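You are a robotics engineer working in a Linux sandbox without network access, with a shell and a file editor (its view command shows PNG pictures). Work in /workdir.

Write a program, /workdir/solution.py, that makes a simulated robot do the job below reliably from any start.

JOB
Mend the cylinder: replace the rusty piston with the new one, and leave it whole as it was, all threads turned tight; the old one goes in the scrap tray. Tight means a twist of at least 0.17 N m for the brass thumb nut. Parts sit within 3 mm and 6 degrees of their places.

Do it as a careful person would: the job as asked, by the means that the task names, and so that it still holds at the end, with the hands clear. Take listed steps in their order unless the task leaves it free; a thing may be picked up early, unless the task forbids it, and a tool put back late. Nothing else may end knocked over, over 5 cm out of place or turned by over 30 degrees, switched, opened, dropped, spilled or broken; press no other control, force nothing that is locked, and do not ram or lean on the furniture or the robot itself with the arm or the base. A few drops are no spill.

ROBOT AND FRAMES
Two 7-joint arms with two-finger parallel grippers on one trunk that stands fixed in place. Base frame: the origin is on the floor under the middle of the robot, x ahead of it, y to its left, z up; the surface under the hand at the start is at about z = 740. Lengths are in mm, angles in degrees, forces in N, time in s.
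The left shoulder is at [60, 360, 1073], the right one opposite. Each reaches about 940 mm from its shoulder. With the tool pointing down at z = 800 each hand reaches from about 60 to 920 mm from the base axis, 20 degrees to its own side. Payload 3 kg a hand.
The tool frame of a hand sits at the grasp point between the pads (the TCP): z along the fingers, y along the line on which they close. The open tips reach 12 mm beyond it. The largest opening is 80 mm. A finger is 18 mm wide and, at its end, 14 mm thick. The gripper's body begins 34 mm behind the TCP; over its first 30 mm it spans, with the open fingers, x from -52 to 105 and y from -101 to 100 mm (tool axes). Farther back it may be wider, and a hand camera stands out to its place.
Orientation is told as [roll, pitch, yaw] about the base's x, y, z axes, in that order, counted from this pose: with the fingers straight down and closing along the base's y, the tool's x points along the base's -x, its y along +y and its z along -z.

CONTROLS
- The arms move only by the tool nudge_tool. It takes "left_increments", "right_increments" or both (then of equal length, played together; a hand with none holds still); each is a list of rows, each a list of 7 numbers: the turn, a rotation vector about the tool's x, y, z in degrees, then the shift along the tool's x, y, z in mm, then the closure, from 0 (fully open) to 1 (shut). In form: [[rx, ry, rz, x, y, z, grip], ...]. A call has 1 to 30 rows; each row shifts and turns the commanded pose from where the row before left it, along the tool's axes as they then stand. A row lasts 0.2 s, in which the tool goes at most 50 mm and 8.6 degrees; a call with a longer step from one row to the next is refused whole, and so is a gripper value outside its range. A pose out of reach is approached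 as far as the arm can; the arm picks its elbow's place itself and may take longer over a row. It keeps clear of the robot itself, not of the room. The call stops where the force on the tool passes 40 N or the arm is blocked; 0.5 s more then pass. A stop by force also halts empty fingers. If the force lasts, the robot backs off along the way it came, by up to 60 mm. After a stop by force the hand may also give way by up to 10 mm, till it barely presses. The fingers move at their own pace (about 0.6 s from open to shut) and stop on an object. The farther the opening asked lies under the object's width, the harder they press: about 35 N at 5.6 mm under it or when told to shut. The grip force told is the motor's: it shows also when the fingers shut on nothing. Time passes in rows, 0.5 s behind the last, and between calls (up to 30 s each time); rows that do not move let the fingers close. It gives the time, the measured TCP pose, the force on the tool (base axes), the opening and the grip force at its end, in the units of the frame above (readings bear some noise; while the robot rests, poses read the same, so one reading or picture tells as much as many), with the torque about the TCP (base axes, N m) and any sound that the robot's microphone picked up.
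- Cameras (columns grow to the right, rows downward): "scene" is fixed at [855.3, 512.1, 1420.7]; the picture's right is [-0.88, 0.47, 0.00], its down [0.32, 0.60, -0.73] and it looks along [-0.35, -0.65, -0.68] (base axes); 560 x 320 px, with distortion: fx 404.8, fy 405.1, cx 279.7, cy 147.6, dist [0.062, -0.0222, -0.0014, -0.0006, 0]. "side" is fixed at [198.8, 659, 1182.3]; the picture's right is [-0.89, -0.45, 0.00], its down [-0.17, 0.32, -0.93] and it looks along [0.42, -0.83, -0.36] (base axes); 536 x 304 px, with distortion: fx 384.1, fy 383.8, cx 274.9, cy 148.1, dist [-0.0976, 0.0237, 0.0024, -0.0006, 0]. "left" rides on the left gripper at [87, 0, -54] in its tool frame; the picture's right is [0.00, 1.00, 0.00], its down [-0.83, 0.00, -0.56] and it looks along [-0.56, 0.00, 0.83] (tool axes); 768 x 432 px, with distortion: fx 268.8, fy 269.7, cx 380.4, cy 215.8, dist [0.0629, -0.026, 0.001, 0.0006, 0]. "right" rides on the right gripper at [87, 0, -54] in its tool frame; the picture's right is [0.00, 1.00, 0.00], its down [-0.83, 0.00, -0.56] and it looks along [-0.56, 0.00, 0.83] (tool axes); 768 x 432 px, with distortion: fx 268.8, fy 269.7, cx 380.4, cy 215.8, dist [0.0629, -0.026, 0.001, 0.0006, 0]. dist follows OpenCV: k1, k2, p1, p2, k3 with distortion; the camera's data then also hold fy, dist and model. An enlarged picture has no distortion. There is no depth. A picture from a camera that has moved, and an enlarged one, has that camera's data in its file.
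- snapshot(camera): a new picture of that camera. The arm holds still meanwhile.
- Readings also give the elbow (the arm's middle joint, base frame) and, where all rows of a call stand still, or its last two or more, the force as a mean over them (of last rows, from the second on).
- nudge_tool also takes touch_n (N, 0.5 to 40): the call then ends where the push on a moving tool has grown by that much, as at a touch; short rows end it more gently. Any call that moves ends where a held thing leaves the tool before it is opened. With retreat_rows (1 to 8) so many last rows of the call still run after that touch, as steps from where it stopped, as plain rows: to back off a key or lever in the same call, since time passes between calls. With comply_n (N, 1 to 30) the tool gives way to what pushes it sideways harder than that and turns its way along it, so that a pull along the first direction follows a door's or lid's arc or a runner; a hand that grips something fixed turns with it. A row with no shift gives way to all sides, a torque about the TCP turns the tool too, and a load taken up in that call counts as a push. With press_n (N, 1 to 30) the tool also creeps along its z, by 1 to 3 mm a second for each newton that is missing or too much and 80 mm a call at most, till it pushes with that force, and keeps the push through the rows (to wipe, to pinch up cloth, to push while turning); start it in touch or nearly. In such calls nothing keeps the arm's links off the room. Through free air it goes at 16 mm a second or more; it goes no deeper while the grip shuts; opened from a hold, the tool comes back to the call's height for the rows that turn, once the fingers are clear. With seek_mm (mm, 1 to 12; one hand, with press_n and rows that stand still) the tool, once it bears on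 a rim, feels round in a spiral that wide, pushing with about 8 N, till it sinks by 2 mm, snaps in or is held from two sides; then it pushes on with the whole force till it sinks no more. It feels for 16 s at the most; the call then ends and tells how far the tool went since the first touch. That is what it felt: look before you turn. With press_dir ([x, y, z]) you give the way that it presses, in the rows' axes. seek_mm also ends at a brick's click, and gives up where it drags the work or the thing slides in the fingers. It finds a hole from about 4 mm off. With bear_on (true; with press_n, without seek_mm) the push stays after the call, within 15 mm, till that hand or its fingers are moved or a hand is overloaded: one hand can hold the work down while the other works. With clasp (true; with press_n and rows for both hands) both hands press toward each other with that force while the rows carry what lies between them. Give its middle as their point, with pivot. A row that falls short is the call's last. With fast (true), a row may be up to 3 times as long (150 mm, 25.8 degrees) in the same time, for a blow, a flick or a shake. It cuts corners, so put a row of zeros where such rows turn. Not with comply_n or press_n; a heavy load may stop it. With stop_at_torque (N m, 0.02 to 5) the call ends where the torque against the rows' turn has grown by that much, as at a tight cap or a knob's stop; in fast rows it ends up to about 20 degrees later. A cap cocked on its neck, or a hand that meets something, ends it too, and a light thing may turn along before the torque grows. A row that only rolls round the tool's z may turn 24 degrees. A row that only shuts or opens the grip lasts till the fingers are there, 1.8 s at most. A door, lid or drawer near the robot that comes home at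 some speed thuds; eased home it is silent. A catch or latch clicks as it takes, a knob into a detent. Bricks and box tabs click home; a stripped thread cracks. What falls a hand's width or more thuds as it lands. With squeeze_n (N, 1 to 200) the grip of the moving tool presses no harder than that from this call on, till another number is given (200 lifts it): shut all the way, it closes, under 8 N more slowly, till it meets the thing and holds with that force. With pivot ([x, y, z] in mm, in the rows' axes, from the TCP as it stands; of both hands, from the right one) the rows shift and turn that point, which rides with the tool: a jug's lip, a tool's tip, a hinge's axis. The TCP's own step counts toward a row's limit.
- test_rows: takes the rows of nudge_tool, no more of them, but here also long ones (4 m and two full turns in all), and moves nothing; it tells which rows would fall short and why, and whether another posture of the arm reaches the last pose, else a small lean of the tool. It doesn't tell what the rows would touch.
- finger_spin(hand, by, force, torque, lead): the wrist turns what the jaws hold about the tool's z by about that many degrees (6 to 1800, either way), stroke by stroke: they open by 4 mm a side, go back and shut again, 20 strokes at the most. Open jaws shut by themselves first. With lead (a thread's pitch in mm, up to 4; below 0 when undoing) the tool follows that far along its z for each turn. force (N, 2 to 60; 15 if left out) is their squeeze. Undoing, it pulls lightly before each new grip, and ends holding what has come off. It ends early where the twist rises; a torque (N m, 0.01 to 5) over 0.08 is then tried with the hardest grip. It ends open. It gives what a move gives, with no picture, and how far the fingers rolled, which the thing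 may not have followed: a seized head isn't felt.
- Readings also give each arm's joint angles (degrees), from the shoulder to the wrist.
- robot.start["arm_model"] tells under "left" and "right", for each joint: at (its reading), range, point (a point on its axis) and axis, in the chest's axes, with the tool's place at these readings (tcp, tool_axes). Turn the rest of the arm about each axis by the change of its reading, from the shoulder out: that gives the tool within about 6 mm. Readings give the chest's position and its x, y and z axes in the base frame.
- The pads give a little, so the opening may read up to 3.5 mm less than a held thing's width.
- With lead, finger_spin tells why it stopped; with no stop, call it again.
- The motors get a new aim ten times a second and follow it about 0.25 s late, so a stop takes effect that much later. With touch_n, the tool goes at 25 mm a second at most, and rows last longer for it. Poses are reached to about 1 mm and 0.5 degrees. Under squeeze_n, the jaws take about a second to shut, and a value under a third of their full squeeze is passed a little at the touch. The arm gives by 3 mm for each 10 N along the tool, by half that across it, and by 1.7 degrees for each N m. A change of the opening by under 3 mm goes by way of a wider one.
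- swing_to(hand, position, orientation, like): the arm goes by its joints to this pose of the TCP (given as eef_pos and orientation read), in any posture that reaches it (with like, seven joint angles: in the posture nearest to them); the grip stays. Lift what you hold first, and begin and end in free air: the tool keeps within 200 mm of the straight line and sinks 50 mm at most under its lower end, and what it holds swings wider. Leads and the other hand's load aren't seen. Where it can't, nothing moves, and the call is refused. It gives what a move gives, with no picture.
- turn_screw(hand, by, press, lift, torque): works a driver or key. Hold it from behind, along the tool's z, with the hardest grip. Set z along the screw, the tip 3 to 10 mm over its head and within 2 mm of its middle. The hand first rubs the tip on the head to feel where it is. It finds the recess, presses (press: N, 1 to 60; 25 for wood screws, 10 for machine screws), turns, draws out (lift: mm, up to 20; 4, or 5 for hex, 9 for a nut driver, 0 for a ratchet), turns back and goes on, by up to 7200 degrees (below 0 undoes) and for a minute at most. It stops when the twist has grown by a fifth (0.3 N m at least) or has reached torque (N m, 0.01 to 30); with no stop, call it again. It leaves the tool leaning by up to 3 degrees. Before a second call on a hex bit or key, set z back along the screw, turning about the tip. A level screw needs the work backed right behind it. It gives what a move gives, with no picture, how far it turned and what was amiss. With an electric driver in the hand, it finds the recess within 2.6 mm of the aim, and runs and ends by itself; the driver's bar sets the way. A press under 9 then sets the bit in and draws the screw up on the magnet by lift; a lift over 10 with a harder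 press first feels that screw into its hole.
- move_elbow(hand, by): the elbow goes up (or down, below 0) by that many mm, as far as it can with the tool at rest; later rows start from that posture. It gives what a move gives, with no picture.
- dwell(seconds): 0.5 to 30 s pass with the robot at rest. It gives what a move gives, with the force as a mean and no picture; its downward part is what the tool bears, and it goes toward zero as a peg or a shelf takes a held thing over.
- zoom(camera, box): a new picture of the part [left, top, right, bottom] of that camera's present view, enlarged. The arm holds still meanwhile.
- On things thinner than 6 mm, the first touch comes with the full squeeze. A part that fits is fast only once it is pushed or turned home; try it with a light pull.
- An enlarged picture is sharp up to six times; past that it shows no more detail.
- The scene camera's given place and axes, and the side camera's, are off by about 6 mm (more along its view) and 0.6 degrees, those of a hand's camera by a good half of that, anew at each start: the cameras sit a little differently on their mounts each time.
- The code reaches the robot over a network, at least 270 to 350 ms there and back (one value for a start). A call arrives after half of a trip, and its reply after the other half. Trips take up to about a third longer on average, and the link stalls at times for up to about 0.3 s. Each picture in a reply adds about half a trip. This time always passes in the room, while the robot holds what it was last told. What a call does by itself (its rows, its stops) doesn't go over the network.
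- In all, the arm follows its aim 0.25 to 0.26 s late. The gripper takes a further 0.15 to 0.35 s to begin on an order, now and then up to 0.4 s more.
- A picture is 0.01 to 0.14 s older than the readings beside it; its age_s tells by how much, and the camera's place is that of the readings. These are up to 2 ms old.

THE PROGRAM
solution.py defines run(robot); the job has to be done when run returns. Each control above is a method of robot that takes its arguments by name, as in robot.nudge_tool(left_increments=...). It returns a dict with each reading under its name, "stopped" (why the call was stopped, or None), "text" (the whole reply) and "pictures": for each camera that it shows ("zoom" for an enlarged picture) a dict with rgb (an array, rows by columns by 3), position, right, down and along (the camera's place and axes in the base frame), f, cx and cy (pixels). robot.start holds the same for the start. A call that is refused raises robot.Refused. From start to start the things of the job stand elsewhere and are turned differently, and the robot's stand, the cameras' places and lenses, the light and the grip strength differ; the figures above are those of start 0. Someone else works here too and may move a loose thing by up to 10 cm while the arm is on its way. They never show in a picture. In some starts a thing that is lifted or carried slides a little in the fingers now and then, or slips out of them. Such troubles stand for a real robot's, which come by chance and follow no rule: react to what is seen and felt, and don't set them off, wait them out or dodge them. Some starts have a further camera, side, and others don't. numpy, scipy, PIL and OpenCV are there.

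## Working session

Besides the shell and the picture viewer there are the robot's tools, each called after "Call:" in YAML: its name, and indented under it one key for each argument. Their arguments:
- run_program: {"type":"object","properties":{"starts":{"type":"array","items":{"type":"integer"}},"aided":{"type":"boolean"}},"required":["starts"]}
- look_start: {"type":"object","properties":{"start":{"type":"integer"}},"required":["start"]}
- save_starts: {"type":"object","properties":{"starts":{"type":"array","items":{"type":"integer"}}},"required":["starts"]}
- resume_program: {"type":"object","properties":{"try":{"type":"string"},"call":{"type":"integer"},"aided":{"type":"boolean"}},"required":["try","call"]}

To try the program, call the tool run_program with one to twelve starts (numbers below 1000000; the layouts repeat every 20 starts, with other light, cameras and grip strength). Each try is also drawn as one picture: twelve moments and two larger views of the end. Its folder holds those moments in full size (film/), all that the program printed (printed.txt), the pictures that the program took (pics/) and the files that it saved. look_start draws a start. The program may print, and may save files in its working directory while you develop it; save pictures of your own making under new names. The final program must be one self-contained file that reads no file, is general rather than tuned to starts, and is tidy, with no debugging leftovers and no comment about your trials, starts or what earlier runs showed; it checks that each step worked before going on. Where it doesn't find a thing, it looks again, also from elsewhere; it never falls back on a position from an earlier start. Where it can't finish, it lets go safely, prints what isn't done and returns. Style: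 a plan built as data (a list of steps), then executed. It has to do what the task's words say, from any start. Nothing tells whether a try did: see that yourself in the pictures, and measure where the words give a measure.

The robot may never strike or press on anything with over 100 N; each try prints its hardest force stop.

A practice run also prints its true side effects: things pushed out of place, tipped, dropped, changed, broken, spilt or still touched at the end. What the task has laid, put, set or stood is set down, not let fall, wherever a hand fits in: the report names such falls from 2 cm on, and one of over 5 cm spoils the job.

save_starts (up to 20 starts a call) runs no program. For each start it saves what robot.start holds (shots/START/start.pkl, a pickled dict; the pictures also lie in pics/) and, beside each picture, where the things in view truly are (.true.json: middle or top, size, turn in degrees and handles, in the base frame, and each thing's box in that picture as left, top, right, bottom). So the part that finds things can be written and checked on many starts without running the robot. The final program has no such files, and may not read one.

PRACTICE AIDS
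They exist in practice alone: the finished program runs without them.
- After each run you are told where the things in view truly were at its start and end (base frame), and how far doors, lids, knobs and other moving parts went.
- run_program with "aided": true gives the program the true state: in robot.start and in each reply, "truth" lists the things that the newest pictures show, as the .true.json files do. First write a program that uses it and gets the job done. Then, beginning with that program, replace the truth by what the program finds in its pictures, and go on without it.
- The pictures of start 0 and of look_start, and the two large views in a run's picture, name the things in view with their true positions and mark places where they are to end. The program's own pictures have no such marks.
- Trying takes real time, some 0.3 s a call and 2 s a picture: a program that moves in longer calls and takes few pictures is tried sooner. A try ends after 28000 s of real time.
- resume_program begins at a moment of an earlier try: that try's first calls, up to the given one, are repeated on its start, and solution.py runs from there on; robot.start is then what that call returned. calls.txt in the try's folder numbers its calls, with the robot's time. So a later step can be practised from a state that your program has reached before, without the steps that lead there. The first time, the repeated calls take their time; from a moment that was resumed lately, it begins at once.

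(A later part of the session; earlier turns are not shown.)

```bash
cd /workdir; ls; wc -l src/*; cat src/p1.py
```

```text
dev
mont.py
my
pics
runs
shots
solution.py
src
start0
t1.py
t2.py
t3.py
t4.py
t5.py
t6.py
truth.py
  143 src/p1.py
  225 src/p2.py
  142 src/p3.py
  510 total
"""Mend the demonstration cylinder: swap its rusty piston for the new one.

The hand cameras are calibrated on the thumb nuts, every part is looked at
just before it is gripped or fitted, and every step checks its own result.
Lengths are in mm, angles in degrees; a pose is a 4 x 4 matrix in the base frame.
"""
from dataclasses import dataclass

import cv2
import numpy as np
from scipy.ndimage import map_coordinates
from scipy.optimize import least_squares
from scipy.spatial.transform import Rotation


class Setback(Exception):
    """A step did not work out and may be tried again."""


# ---------------------------------------------------------------- geometry

def frame(shift=(0, 0, 0), turn=(0, 0, 0)):
    """The pose with this position and this rotation vector."""
    pose = np.eye(4)
    pose[:3, :3] = cv2.Rodrigues(np.radians(np.array(turn, float)))[0]
    pose[:3, 3] = shift
    return pose


def upright(position, yaw=0.0):
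    return frame(position, (0, 0, yaw))


def raised(pose, by):
    return frame((0, 0, by)) @ pose


def inverse(pose):
    return np.linalg.inv(pose)


def apply(pose, points):
    return np.asarray(points, float) @ pose[:3, :3].T + pose[:3, 3]


def turn_of(pose):
    return np.degrees(Rotation.from_matrix(pose[:3, :3]).as_rotvec())


def yaw_of(pose):
    return np.degrees(np.arctan2(-pose[0, 1], pose[1, 1]))


def tilt_of(pose):
    return np.degrees(np.arccos(np.clip(pose[2, 2], -1, 1)))


def apart(one, other):
    return np.linalg.norm(one[:3, 3] - other[:3, 3])


def nearest_angle(angle, to, period=360.0):
    return angle + period * round((to - angle) / period)


FINGERS_DOWN = np.diag([-1.0, 1.0, -1.0, 1.0])


def tool_pose(position, yaw, lean=0.0):
    """The tool pointing down; a positive lean swings the fingers away from the camera."""
    return upright(position, yaw) @ frame(turn=(0, -lean, 0)) @ FINGERS_DOWN


COMPASS = np.array([[np.cos(a), np.sin(a)] for a in np.radians(np.arange(0, 360, 5))])


def lathe(*profile):
    """Points on a round body with these (radius, height) circles."""
    return np.concatenate([np.c_[r * COMPASS, np.full(len(COMPASS), z)] for r, z in profile])


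def slab(half_x, half_y, heights, corner=0.0):
    """Points on a box with rounded upright edges."""
    ring = np.sign(COMPASS + 1e-9) * [half_x - corner, half_y - corner] + corner * COMPASS
    return np.concatenate([np.c_[ring, np.full(len(ring), z)] for z in heights])


# ---------------------------------------------------------------- the things of the job

@dataclass(frozen=True, eq=False)
class Kind:
    """A sort of thing; its origin is the middle of its foot."""
    colour: str
    hull: np.ndarray        # its coloured patch stays inside the outline of these points
    core: np.ndarray        # and covers the outline of these
    blocks: tuple           # (half x, half y, top) of the boxes that a hand must miss
    grip_height: float = 0.0
    width: float = 0.0      # between the jaws
    opening: float = 0.0    # of the jaws on their way to it
    leans: tuple = (0,)     # at which it may be gripped
    is_round: bool = True

    @property
    def middle(self):
        return (self.hull.min(0) + self.hull.max(0)) / 2


NUT_RIM = ((11.8, 15.0), (12.4, 14.2))
BUSH_RIM = ((11.0, 26.0), (11.6, 25.2))
PISTON_HEAD = ((18.8, 0.0), (19.5, 0.8), (19.5, 15.2), (18.8, 16.0))
PISTON_LENGTH = 94.0
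PISTON_BLOCKS = ((20, 20, 16), (6, 6, PISTON_LENGTH))
PISTON_LEANS = (0, 12, 24, -12)

NUT = Kind("brass", lathe(*NUT_RIM, (12.4, 3.5)), lathe(*NUT_RIM), ((13, 13, 15),), 15.0, 24.4, 40.0)
COVER = Kind("brass", lathe(*BUSH_RIM, (11.6, 20.0)), lathe(*BUSH_RIM), ((58, 25, 26),), 21.0, 49.6, 68.0,
             is_round=False)
NEW_PISTON = Kind("blue", lathe(*PISTON_HEAD), lathe(*PISTON_HEAD), PISTON_BLOCKS, 72.0, 11.4, 34.0, PISTON_LEANS)
RUSTY_PISTON = Kind("rust", lathe(*PISTON_HEAD, (6.0, 80.0)), lathe(*PISTON_HEAD, (6.0, 80.0)), PISTON_BLOCKS,
                    72.0, 11.4, 34.0, PISTON_LEANS)
TRAY = Kind("red", slab(80, 60, (0, 30), 10), slab(80, 60, (0, 30), 10), ((80, 60, 30),), is_round=False)

BASE_PLATE = (80.0, 60.0, 14.5)     # half x, half y and height of the bare metal faces
COVER_PLATE = (58.0, 25.0, 20.0)
CYLINDER_BLOCKS = ((80, 60, 15), (58, 28, 82), (47, 4, 107))
STUD_OFFSET = 44.0                  # from the bore's axis, along the cylinder's x
NUT_SEAT, COVER_SEAT, PISTON_SEAT = 96.0, 76.0, 34.0
BARREL_TOP, STUD_TOP, ROD_TOP = 82.0, 107.0, 128.0
TRAY_FLOOR = 4.0
TABLE_HEIGHT, MAT_THICKNESS = 740.0, 12.0
LEAFLET_GAP, LEAFLET_SLOPE = 20.0, np.radians(26)   # it leans back from behind the mat


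@dataclass(eq=False)
class Thing:
    name: str
    kind: Kind
    seat: np.ndarray = None     # its place in the cylinder's frame
    fitted: bool = False        # whether it is in that place
    pose: np.ndarray = None     # where it was last seen while loose
    sure: bool = False          # whether that pose was measured from close by
```

```bash
cd /workdir; cat src/p2.py
```

```text
# ---------------------------------------------------------------- pictures

MAT_COLOUR = np.array([0.67, 1.0, 0.97])


@dataclass
class Patch:
    """A connected area of one colour, in undistorted picture coordinates at unit distance."""
    edge: np.ndarray
    middle: np.ndarray
    area: float
    whole: bool


def white_balance(picture):
    """The gains that give the mat its own colour in this camera."""
    pixels = picture["rgb"].reshape(-1, 3).astype(float)
    r, g, b = pixels.T
    on_mat = (g - r > 0.1 * (g + r + 10)) & (abs(b - g) < 0.15 * (b + g + 10)) & (g > 30)
    if on_mat.mean() < 0.01:
        return np.ones(3)
    seen = np.median(pixels[on_mat], axis=0)
    return MAT_COLOUR * seen[1] / seen


def camera_pose(picture):
    pose = frame(picture["position"])
    axes = np.array([picture["right"], picture["down"], picture["along"]]).T
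    pose[:3, :3] = Rotation.from_matrix(axes).as_matrix()
    return pose


class Lens:
    def __init__(self, picture):
        self.focal = np.array([picture["f"], picture.get("fy", picture["f"])], float)
        self.centre = np.array([picture["cx"], picture["cy"]], float)
        self.bend = np.array(picture.get("dist", np.zeros(5)), float)
        self.size = np.array(picture["rgb"].shape[1::-1])

    def pixels(self, points):
        """Where points, given in the camera's frame, show; far outside if they do not."""
        x, y = (points[..., i] / np.maximum(points[..., 2], 1e-3) for i in (0, 1))
        k1, k2, p1, p2, k3 = self.bend
        shrink = np.minimum(1.0, 2.0 / np.maximum(np.hypot(x, y), 1e-9))
        x, y = x * shrink, y * shrink
        rr = x * x + y * y
        radial = 1 + rr * (k1 + rr * (k2 + rr * k3))
        bent = np.stack([x * radial + 2 * p1 * x * y + p2 * (rr + 2 * x * x),
                         y * radial + 2 * p2 * x * y + p1 * (rr + 2 * y * y)], axis=-1)
        return bent / shrink[..., None] * self.focal + self.centre

    def rays(self, pixels):
        bent = (np.asarray(pixels, float) - self.centre) / self.focal
        return cv2.undistortPoints(bent.reshape(-1, 1, 2), np.eye(3), self.bend).reshape(-1, 2)


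class View:
    """A picture, reduced to two colour contrasts, with the pose of its camera."""

    def __init__(self, picture, gains, correction=np.eye(4)):
        self.lens = Lens(picture)
        self.given = camera_pose(picture)
        self.pose = self.given @ correction
        r, g, b = cv2.split(cv2.GaussianBlur((picture["rgb"] * gains).astype(np.float32), (0, 0), 0.7))
        self.warm = (r - g) / (r + g + 10)
        self.yellow = (g - b) / (g + b + 10)
        self.light = g

    def mask(self, colour):
        warm, yellow = self.warm, self.yellow
        return {
            "mat": lambda: (warm < -0.11) & (abs(yellow) < 0.1),
            "metal": lambda: (abs(warm + 0.01) < 0.07) & (abs(yellow) < 0.1),
            "brass": lambda: (yellow > 0.31) & (warm > -0.12) & (warm < 0.22),
            "blue": lambda: (yellow < -0.13) & (warm < -0.08),
            "red": lambda: warm > 0.33,
            "rust": lambda: (warm > 0.11) & (warm < 0.36) & (yellow > 0.04) & (yellow < 0.3) & (yellow < 1.4 * warm),
        }[colour]().astype(np.uint8)

    def sample(self, image, points, outside=np.nan):
        """The values of an image of this view at points in the room."""
        pixels = self.lens.pixels(apply(inverse(self.pose), points))
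        return map_coordinates(image.astype(np.float32), [pixels[..., 1], pixels[..., 0]], order=1, cval=outside)

    def at_height(self, ray, height):
        direction = self.pose[:3, :3] @ [*ray, 1.0]
        return self.pose[:3, 3] + direction * (height - self.pose[2, 3]) / min(direction[2], -1e-3)

    def flattened(self, points):
        """Points in the room as undistorted picture coordinates."""
        local = apply(inverse(self.pose), points)
        return local[:, :2] / np.maximum(local[:, 2:], 1e-3)

    def patches(self, colour, near):
        """The patches of a colour, with gaps and specks of 2 mm at the point `near` smoothed away."""
        scale = self.lens.focal[0] / max(apply(inverse(self.pose), near)[2], 60.0)
        brush = cv2.getStructuringElement(cv2.MORPH_ELLIPSE, (2 * int(1.2 * scale + 0.5) + 1,) * 2)
        mask = cv2.morphologyEx(self.mask(colour), cv2.MORPH_CLOSE, brush)
        mask = cv2.morphologyEx(mask, cv2.MORPH_OPEN, brush)
        found = []
        for contour in cv2.findContours(mask, cv2.RETR_EXTERNAL, cv2.CHAIN_APPROX_NONE)[0]:
            if len(contour) < 12:
                continue
            hull = cv2.convexHull(contour)
            points = contour[::max(1, len(contour) // 150), 0].astype(float)
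            inside = np.all((points > 1) & (points < self.lens.size - 2), axis=1)
            outer = np.array([cv2.pointPolygonTest(hull, tuple(p), True) < 1 + 0.4 * scale for p in points])
            moments = cv2.moments(self.lens.rays(hull[:, 0]).astype(np.float32) * 1000)
            if moments["m00"] <= 0 or (inside & outer).sum() < 8:
                continue
            points = points[inside & outer]
            outward = points - hull[:, 0].mean(0)
            points += 0.5 * outward / np.maximum(np.linalg.norm(outward, axis=1, keepdims=True), 1)
            middle = np.array([moments["m10"], moments["m01"]]) / moments["m00"] / 1000
            found.append(Patch(self.lens.rays(points), middle, moments["m00"] / 1e6, bool(inside.all())))
        return found

    def fullness(self, patch, kind, pose):
        """The area of a patch as a share of what this kind of thing would cover there."""
        outline = cv2.convexHull(self.flattened(apply(pose, kind.hull)).astype(np.float32) * 1000)
        return patch.area * 1e6 / max(cv2.contourArea(outline), 1e-6)

    def patch_of(self, kind, pose, within):
        """The patch that shows a thing expected at this pose, or None."""
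        middle = apply(pose, kind.middle)
        ray = self.flattened([middle])[0]
        depth = apply(inverse(self.pose), middle)[2]
        fits = [(np.linalg.norm(patch.middle - ray) * depth, patch) for patch in self.patches(kind.colour, middle)
                if 0.4 < self.fullness(patch, kind, pose) < 2.2]
        distance, patch = min(fits, key=lambda fit: fit[0], default=(np.inf, None))
        return patch if distance < within else None

    def sightings(self, kind, level):
        """Poses of all that could be this kind of thing standing at this level."""
        poses = []
        for patch in self.patches(kind.colour, self.at_height((0, 0), level)):
            pose = upright(self.at_height(patch.middle, level + kind.middle[2]) - kind.middle)
            if 0.45 < self.fullness(patch, kind, pose) < 2.0:
                poses.append((pose, patch))
        return poses


def outline_miss(camera, edge, kind, pose):
    """By how many mm each ray of a patch's edge misses the outline of a thing."""
    def beyond(points):
        local = apply(inverse(camera) @ pose, points)
        extent = ((local[:, :2] / local[:, 2:]) @ COMPASS.T).max(0)
        return (edge @ COMPASS.T - extent).max(1) * local[:, 2].mean()
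    return np.maximum(beyond(kind.hull), 0) + np.minimum(beyond(kind.core), 0)


def fit_outline(kind, seen, guess, spread, tolerance=0.3):
    """Fit a pose to (view, patch) pairs; gives it and the typical miss.

    `spread` says how far it may stray from the guess: three shifts and three
    turns along the guess's own axes, about the thing's middle; 0 holds one fast.
    """
    spread = np.array(spread, float)
    free = spread > 0
    middle = frame(kind.middle)

    def pose_at(values):
        change = np.zeros(6)
        change[free] = values
        return guess @ middle @ frame(change[:3], change[3:]) @ inverse(middle)

    def misses(values):
        return np.concatenate([outline_miss(view.pose, patch.edge, kind, pose_at(values)) for view, patch in seen])

    values = np.zeros(free.sum())
    for loss in ("soft_l1", "cauchy"):
        values = least_squares(lambda v: np.r_[misses(v), v / spread[free]], values, loss=loss,
                               f_scale=tolerance, diff_step=None, max_nfev=40).x
    return pose_at(values), np.percentile(abs(misses(values)), 75)


def search_plate(view, plate, level, xs, ys):
    """The likeliest pose of a bare metal rectangle on the mat, and its score from 0 to 1."""
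    half_x, half_y, top = plate
    cell = xs[1] - xs[0]
    points = np.stack([*np.meshgrid(xs, ys, indexing="ij"), np.full((len(xs), len(ys)), level + top)], axis=-1)
    mat, metal = (view.sample(view.mask(colour), points, 0.0) for colour in ("mat", "metal"))
    count = int((np.hypot(half_x, half_y) + 12) / cell)
    u, v = np.meshgrid(*[np.arange(-count, count + 1) * cell] * 2, indexing="ij")
    best = (None, 0.0)
    for yaw in range(0, 180, 4):
        c, s = np.cos(np.radians(yaw)), np.sin(np.radians(yaw))
        out = np.maximum(abs(c * u + s * v) - half_x, abs(c * v - s * u) - half_y)
        inner, outer = ((ring / ring.sum()).astype(np.float32) for ring in ((out < 0) & (out > -10), (out > 0) & (out < 10)))
        score = (cv2.filter2D(metal - mat, -1, inner, borderType=cv2.BORDER_CONSTANT)
                 + cv2.filter2D(mat - metal, -1, outer, borderType=cv2.BORDER_CONSTANT)) / 2
        i, j = np.unravel_index(score.argmax(), score.shape)
        if score[i, j] > best[1]:
            best = (upright((xs[i], ys[j], level), yaw), float(score[i, j]))
    return best


def fit_plate(view, plate, guess):
    """Fit an upright pose to the edges where a metal rectangle meets the mat; None if too few show."""
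    *half, top = plate
    spots, normals = [], []
    for axis in (0, 1):
        along = np.arange(5 - half[1 - axis], half[1 - axis] - 4, 2.0)
        for sign in (-1, 1):
            spots += [np.roll([sign * half[axis], a], axis) for a in along]
            normals += [np.roll([sign, 0], axis)] * len(along)
    spots, normals = np.array(spots), np.array(normals, float)
    slopes = np.c_[normals, np.radians(spots[:, 0] * normals[:, 1] - spots[:, 1] * normals[:, 0]), np.ones(len(spots))]
    pose = guess
    for span in (9.0, 5.0, 3.5):
        lines = spots[:, None] + normals[:, None] * np.linspace(-span, span, 41)[:, None]
        warm = view.sample(view.warm, apply(pose, np.dstack([lines, np.full(lines.shape[:2], top)])))
        inner, outer = warm[:, :5].mean(1), warm[:, -5:].mean(1)
        clear = np.isfinite(warm).all(1) & (abs(inner + 0.01) < 0.065) & (outer < -0.12)
        if clear.sum() < 20:
            return None
        share = (warm[clear] - outer[clear, None]) / (inner - outer)[clear, None]
        edge = span * (2 * np.clip((share - 0.3) / 0.4, 0, 1).mean(1) - 1)
        fit = least_squares(lambda v: np.r_[slopes[clear] @ v - edge, 3 * (v[3] - 0.3)], np.zeros(4),
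                            loss="cauchy", f_scale=span / 12)
        pose = pose @ upright((*fit.x[:2], 0), fit.x[2])
    agreeing = abs(normals[clear][abs(fit.fun[:-1]) < 0.6]).sum(0)
    return pose if agreeing.min() >= 10 and agreeing.sum() >= 0.25 * len(spots) else None
```

```bash
cd /workdir; cat src/p3.py; cat t6.py; cat truth.py
```

```text
# ---------------------------------------------------------------- an arm

FINGER_LENGTH = 12.0        # beyond the TCP
WRIST_BEHIND, WRIST_ASIDE, WRIST_REACH = 207.0, 88.0, 700.0
ROLL_MIDDLE, ROLL_STROKE = -45.0, 288.0     # of the last joint


class Arm:
    """One arm with its gripper and hand camera."""

    def __init__(self, robot, name):
        self.robot, self.name = robot, name
        self.side = 1 if name == "right" else -1
        start = robot.start
        self.shoulder = np.add(start["chest position"], start["arm_model"][name]["point"][1])
        self.read(start)
        self.closure = 1 - min(self.opening, 80.0) / 80
        picture = start["pictures"][name]
        self.lens, self.gains = Lens(picture), white_balance(picture)
        self.mounts = [inverse(self.pose) @ camera_pose(picture)]
        self.correction = np.eye(4)     # of the camera's given pose
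        self.held = None
        self.grip = None                # the held thing's pose in the tool's frame

    def read(self, reply):
        def reading(key):
            return reply[f"{self.name}_{key}"]
        self.pose = frame(reading("eef_pos"))
        self.pose[:3, :3] = Rotation.from_euler("xyz", reading("orientation"), degrees=True).as_matrix()
        self.pose = self.pose @ FINGERS_DOWN
        self.force = np.array(reply.get(f"{self.name}_mean force", reading("ft_force")))
        self.opening = reading("opening")
        self.roll = reading("joint angles")[6]

    @property
    def mount(self):
        """The camera's given pose in the tool's frame, averaged over all looks."""
        return np.mean(self.mounts, axis=0)

    def look(self, points=None, margin=10.0):
        """A view through the hand camera, enlarged round these points if any are given."""
        if points is None:
            picture = self.robot.snapshot(camera=self.name)["pictures"][self.name]
        else:
            local = apply(inverse(self.pose @ self.mount @ self.correction), points)
            pixels = self.lens.pixels(local)
            border = margin * self.lens.focal[0] / max(local[:, 2].min(), 50.0)
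            low = np.clip(pixels.min(0) - border, 0, self.lens.size - 40)
            high = np.clip(pixels.max(0) + border, low + 38, self.lens.size - 1)
            picture = self.robot.zoom(camera=self.name, box=[int(v) for v in (*low, *high)])["pictures"]["zoom"]
        view = View(picture, self.gains, self.correction)
        self.mounts.append(inverse(self.pose) @ view.given)
        self.pose[:3, 3] = apply(view.given, inverse(self.mount)[:3, 3])
        return view

    def heading(self, position):
        return np.degrees(np.arctan2(position[1] - self.shoulder[1], position[0] - self.shoulder[0]))

    def yaw_at(self, position, roll):
        """The tool's yaw when it is at this position with the last joint at this angle."""
        return self.heading(position) - self.side * roll

    def overreach(self, pose):
        """By how many mm a pose lies beyond comfortable reach."""
        x, y, z = apply(inverse(pose), self.shoulder)
        return np.hypot(z + WRIST_BEHIND, np.hypot(x, y) - WRIST_ASIDE) - WRIST_REACH

    def row(self, turn=(0, 0, 0), shift=(0, 0, 0)):
        return [*map(float, turn), *map(float, shift), float(self.closure)]

    def jaw_rows(self, opening):
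        self.closure = 1 - opening / 80
        return [self.row()]

    def roll_rows(self, angle, step=24.0):
        count = int(np.ceil(abs(angle) / step))
        return [self.row(turn=(0, 0, angle / count)) for _ in range(count)]

    def shift_rows(self, shift, step):
        """Rows for a straight shift given in the base's axes."""
        count = max(1, int(np.ceil(np.linalg.norm(shift) / step)))
        return [self.row(shift=self.pose[:3, :3].T @ shift / count)] * count

    def rows_to(self, target, step):
        """Rows for a straight move; a wide turn goes the way that the last joint allows."""
        here = self.pose
        first = nearest_angle(yaw_of(here), self.yaw_at(here[:3, 3], self.roll))
        last = nearest_angle(yaw_of(target), first)
        middle = self.yaw_at(target[:3, 3], ROLL_MIDDLE)
        if abs(last - first) > 5:
            last = nearest_angle(last, middle)
        lean = frame(turn=(0, 0, -first)) @ here
        change = turn_of(inverse(lean) @ frame(turn=(0, 0, -last)) @ target)
        angle = abs(last - first) + np.linalg.norm(change)
        count = max(1, int(np.ceil(max(apart(here, target) / step, angle / 8))))
        poses = []
        for share in np.linspace(0, 1, count + 1):
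            pose = frame(turn=(0, 0, first + share * (last - first))) @ lean @ frame(turn=share * change)
            pose[:3, 3] = here[:3, 3] + share * (target[:3, 3] - here[:3, 3])
            poses.append(pose)
        steps = [inverse(a) @ b for a, b in zip(poses, poses[1:])]
        return [self.row(turn_of(s), s[:3, 3]) for s in steps]

    def play(self, rows, **options):
        """Run rows; gives the reason if they were stopped. Notices a lost load."""
        stopped = None
        for first in range(0, len(rows), 30):
            reply = self.robot.nudge_tool(**{f"{self.name}_increments": rows[first:first + 30]}, **options)
            self.read(reply)
            stopped = reply["stopped"]
            if stopped:
                break
        if self.held and self.opening < self.held.kind.width / 2:
            lost, self.held = self.held, None
            lost.pose, lost.sure = self.pose @ self.grip, False
            raise Setback(f"the {lost.name} slipped out of the fingers")
        return stopped

    def set_jaws(self, opening, **options):
        self.play(self.jaw_rows(opening), **options)

    def move(self, target, step=40.0):
        """Move through free air."""
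        stopped = self.play(self.rows_to(target, step) + [self.row()])
        if stopped or apart(self.pose, target) > 12:
            raise Setback(f"the {self.name} arm did not get where it was going ({stopped})")

    def creep(self, target, force=6.0, step=5.0):
        """Move slowly until something is touched; gives whether it was."""
        return bool(self.play(self.rows_to(target, step), touch_n=force))

    def settle(self, target, tolerance=0.7):
        """Take out the small error that is left after a move."""
        for _ in range(3):
            if apart(self.pose, target) < tolerance or self.creep(target):
                break

    def rise(self, height):
        if self.pose[2, 3] < height - 3:
            self.move(raised(self.pose, height - self.pose[2, 3]), 25.0)


exec(open('src/p1.py').read()+open('src/p2.py').read())
import pickle,time
np.set_printoptions(precision=2,suppress=True,linewidth=160)
L=pickle.load(open('runs/007_start0/log.pkl','rb'))
M=frame(); M[:3,:3]=np.array([[0,1,0],[-.827,0,-.5622],[-.5622,0,.827]]).T
corr=frame(M[:3,:3].T@[-.865,6.035,1.874],[.313,.129,-.044])
g=white_balance(L[8][3]); print(g)
V=[View(l[3],g,corr) for l in L]
for h in (14,15,16,17,18):
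    H=((18.8, 0.0), (19.5, 0.8), (19.5, h-.8), (18.8, h)); K=Kind('blue',lathe(*H),lathe(*H),())
    for k in (16,11):
        p=V[k].patch_of(K,upright((601,180,752)),15); t=time.time(); q,m=fit_outline(K,[(V[k],p)],upright((601,180,752)),(20,20,0,0,0,0)); print(h,k,q[:3,3],round(m,2),len(p.edge),round(time.time()-t,2))
for k,K,P in [(0,NUT,(449,-130,752)),(8,NUT,(449,-130,752)),(8,NUT,(451,-190,752)),(7,COVER,(469,199,752)),(8,COVER,(469,199,752)),(2,COVER,(517,32,828)),(3,COVER,(517,32,828)),(4,COVER,(517,32,828)),(12,RUSTY_PISTON,(627,-216,756)),(9,RUSTY_PISTON,(517,32,786)),(11,RUSTY_PISTON,(516,32,876)),(1,NUT,(525,75,906)),(6,COVER,(518,31,903))]:
    p=V[k].patch_of(K,upright(P),15)
    if p is None: print(k,'none'); continue
    q,m=fit_outline(K,[(V[k],p)],upright(P),(20,20,0,0,0,0)); q2,m2=fit_outline(K,[(V[k],p)],upright(P),(20,20,20,0,0,0)); print(k,L[k][0],q[:3,3],round(m,2),len(p.edge),round(V[k].fullness(p,K,q),2),q2[:3,3],round(m2,2),L[k][1])
for P,p in V[8].sightings(TRAY,752):
    for y in (0,60,120): q,m=fit_outline(TRAY,[(V[8],p)],P@upright((0,0,0),y),(50,50,0,0,0,90),1); print('tray',q[:3,3],yaw_of(q),m)
xs,ys=np.arange(330,900,2.5),np.arange(-500,500,2.5)
for k in (4,5,8,10):
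  for pl in (BASE_PLATE,COVER_PLATE):
    t=time.time(); P,s=search_plate(V[k],pl,752,xs,ys); q=fit_plate(V[k],pl,P); print(k,P[:3,3],yaw_of(P),round(s,2),q is not None and (q[:3,3],round(yaw_of(q),2)),round(time.time()-t,2))
import json,glob,pickle
def truth(s):
    out={}
    for f in glob.glob(f'shots/{s}/pics/*.true.json'):
        for t in json.load(open(f))['things']:
            if 'centre' in t:
                out[(t['name'],tuple(t['centre']))]=t
    return list(out.values())
if __name__=='__main__':
  for s in range(20):
    d=pickle.load(open(f'shots/{s}/start.pkl','rb'))
    print('==',s,list(d['pictures']),d['left_eef_pos'],d['right_eef_pos'],d['chest position'],d['left_orientation'])
    for t in sorted(truth(s),key=lambda t:t['name']): print('   ',t['name'],t['centre'],t['size'],t['yaw'],t['foot_top_z'])
```

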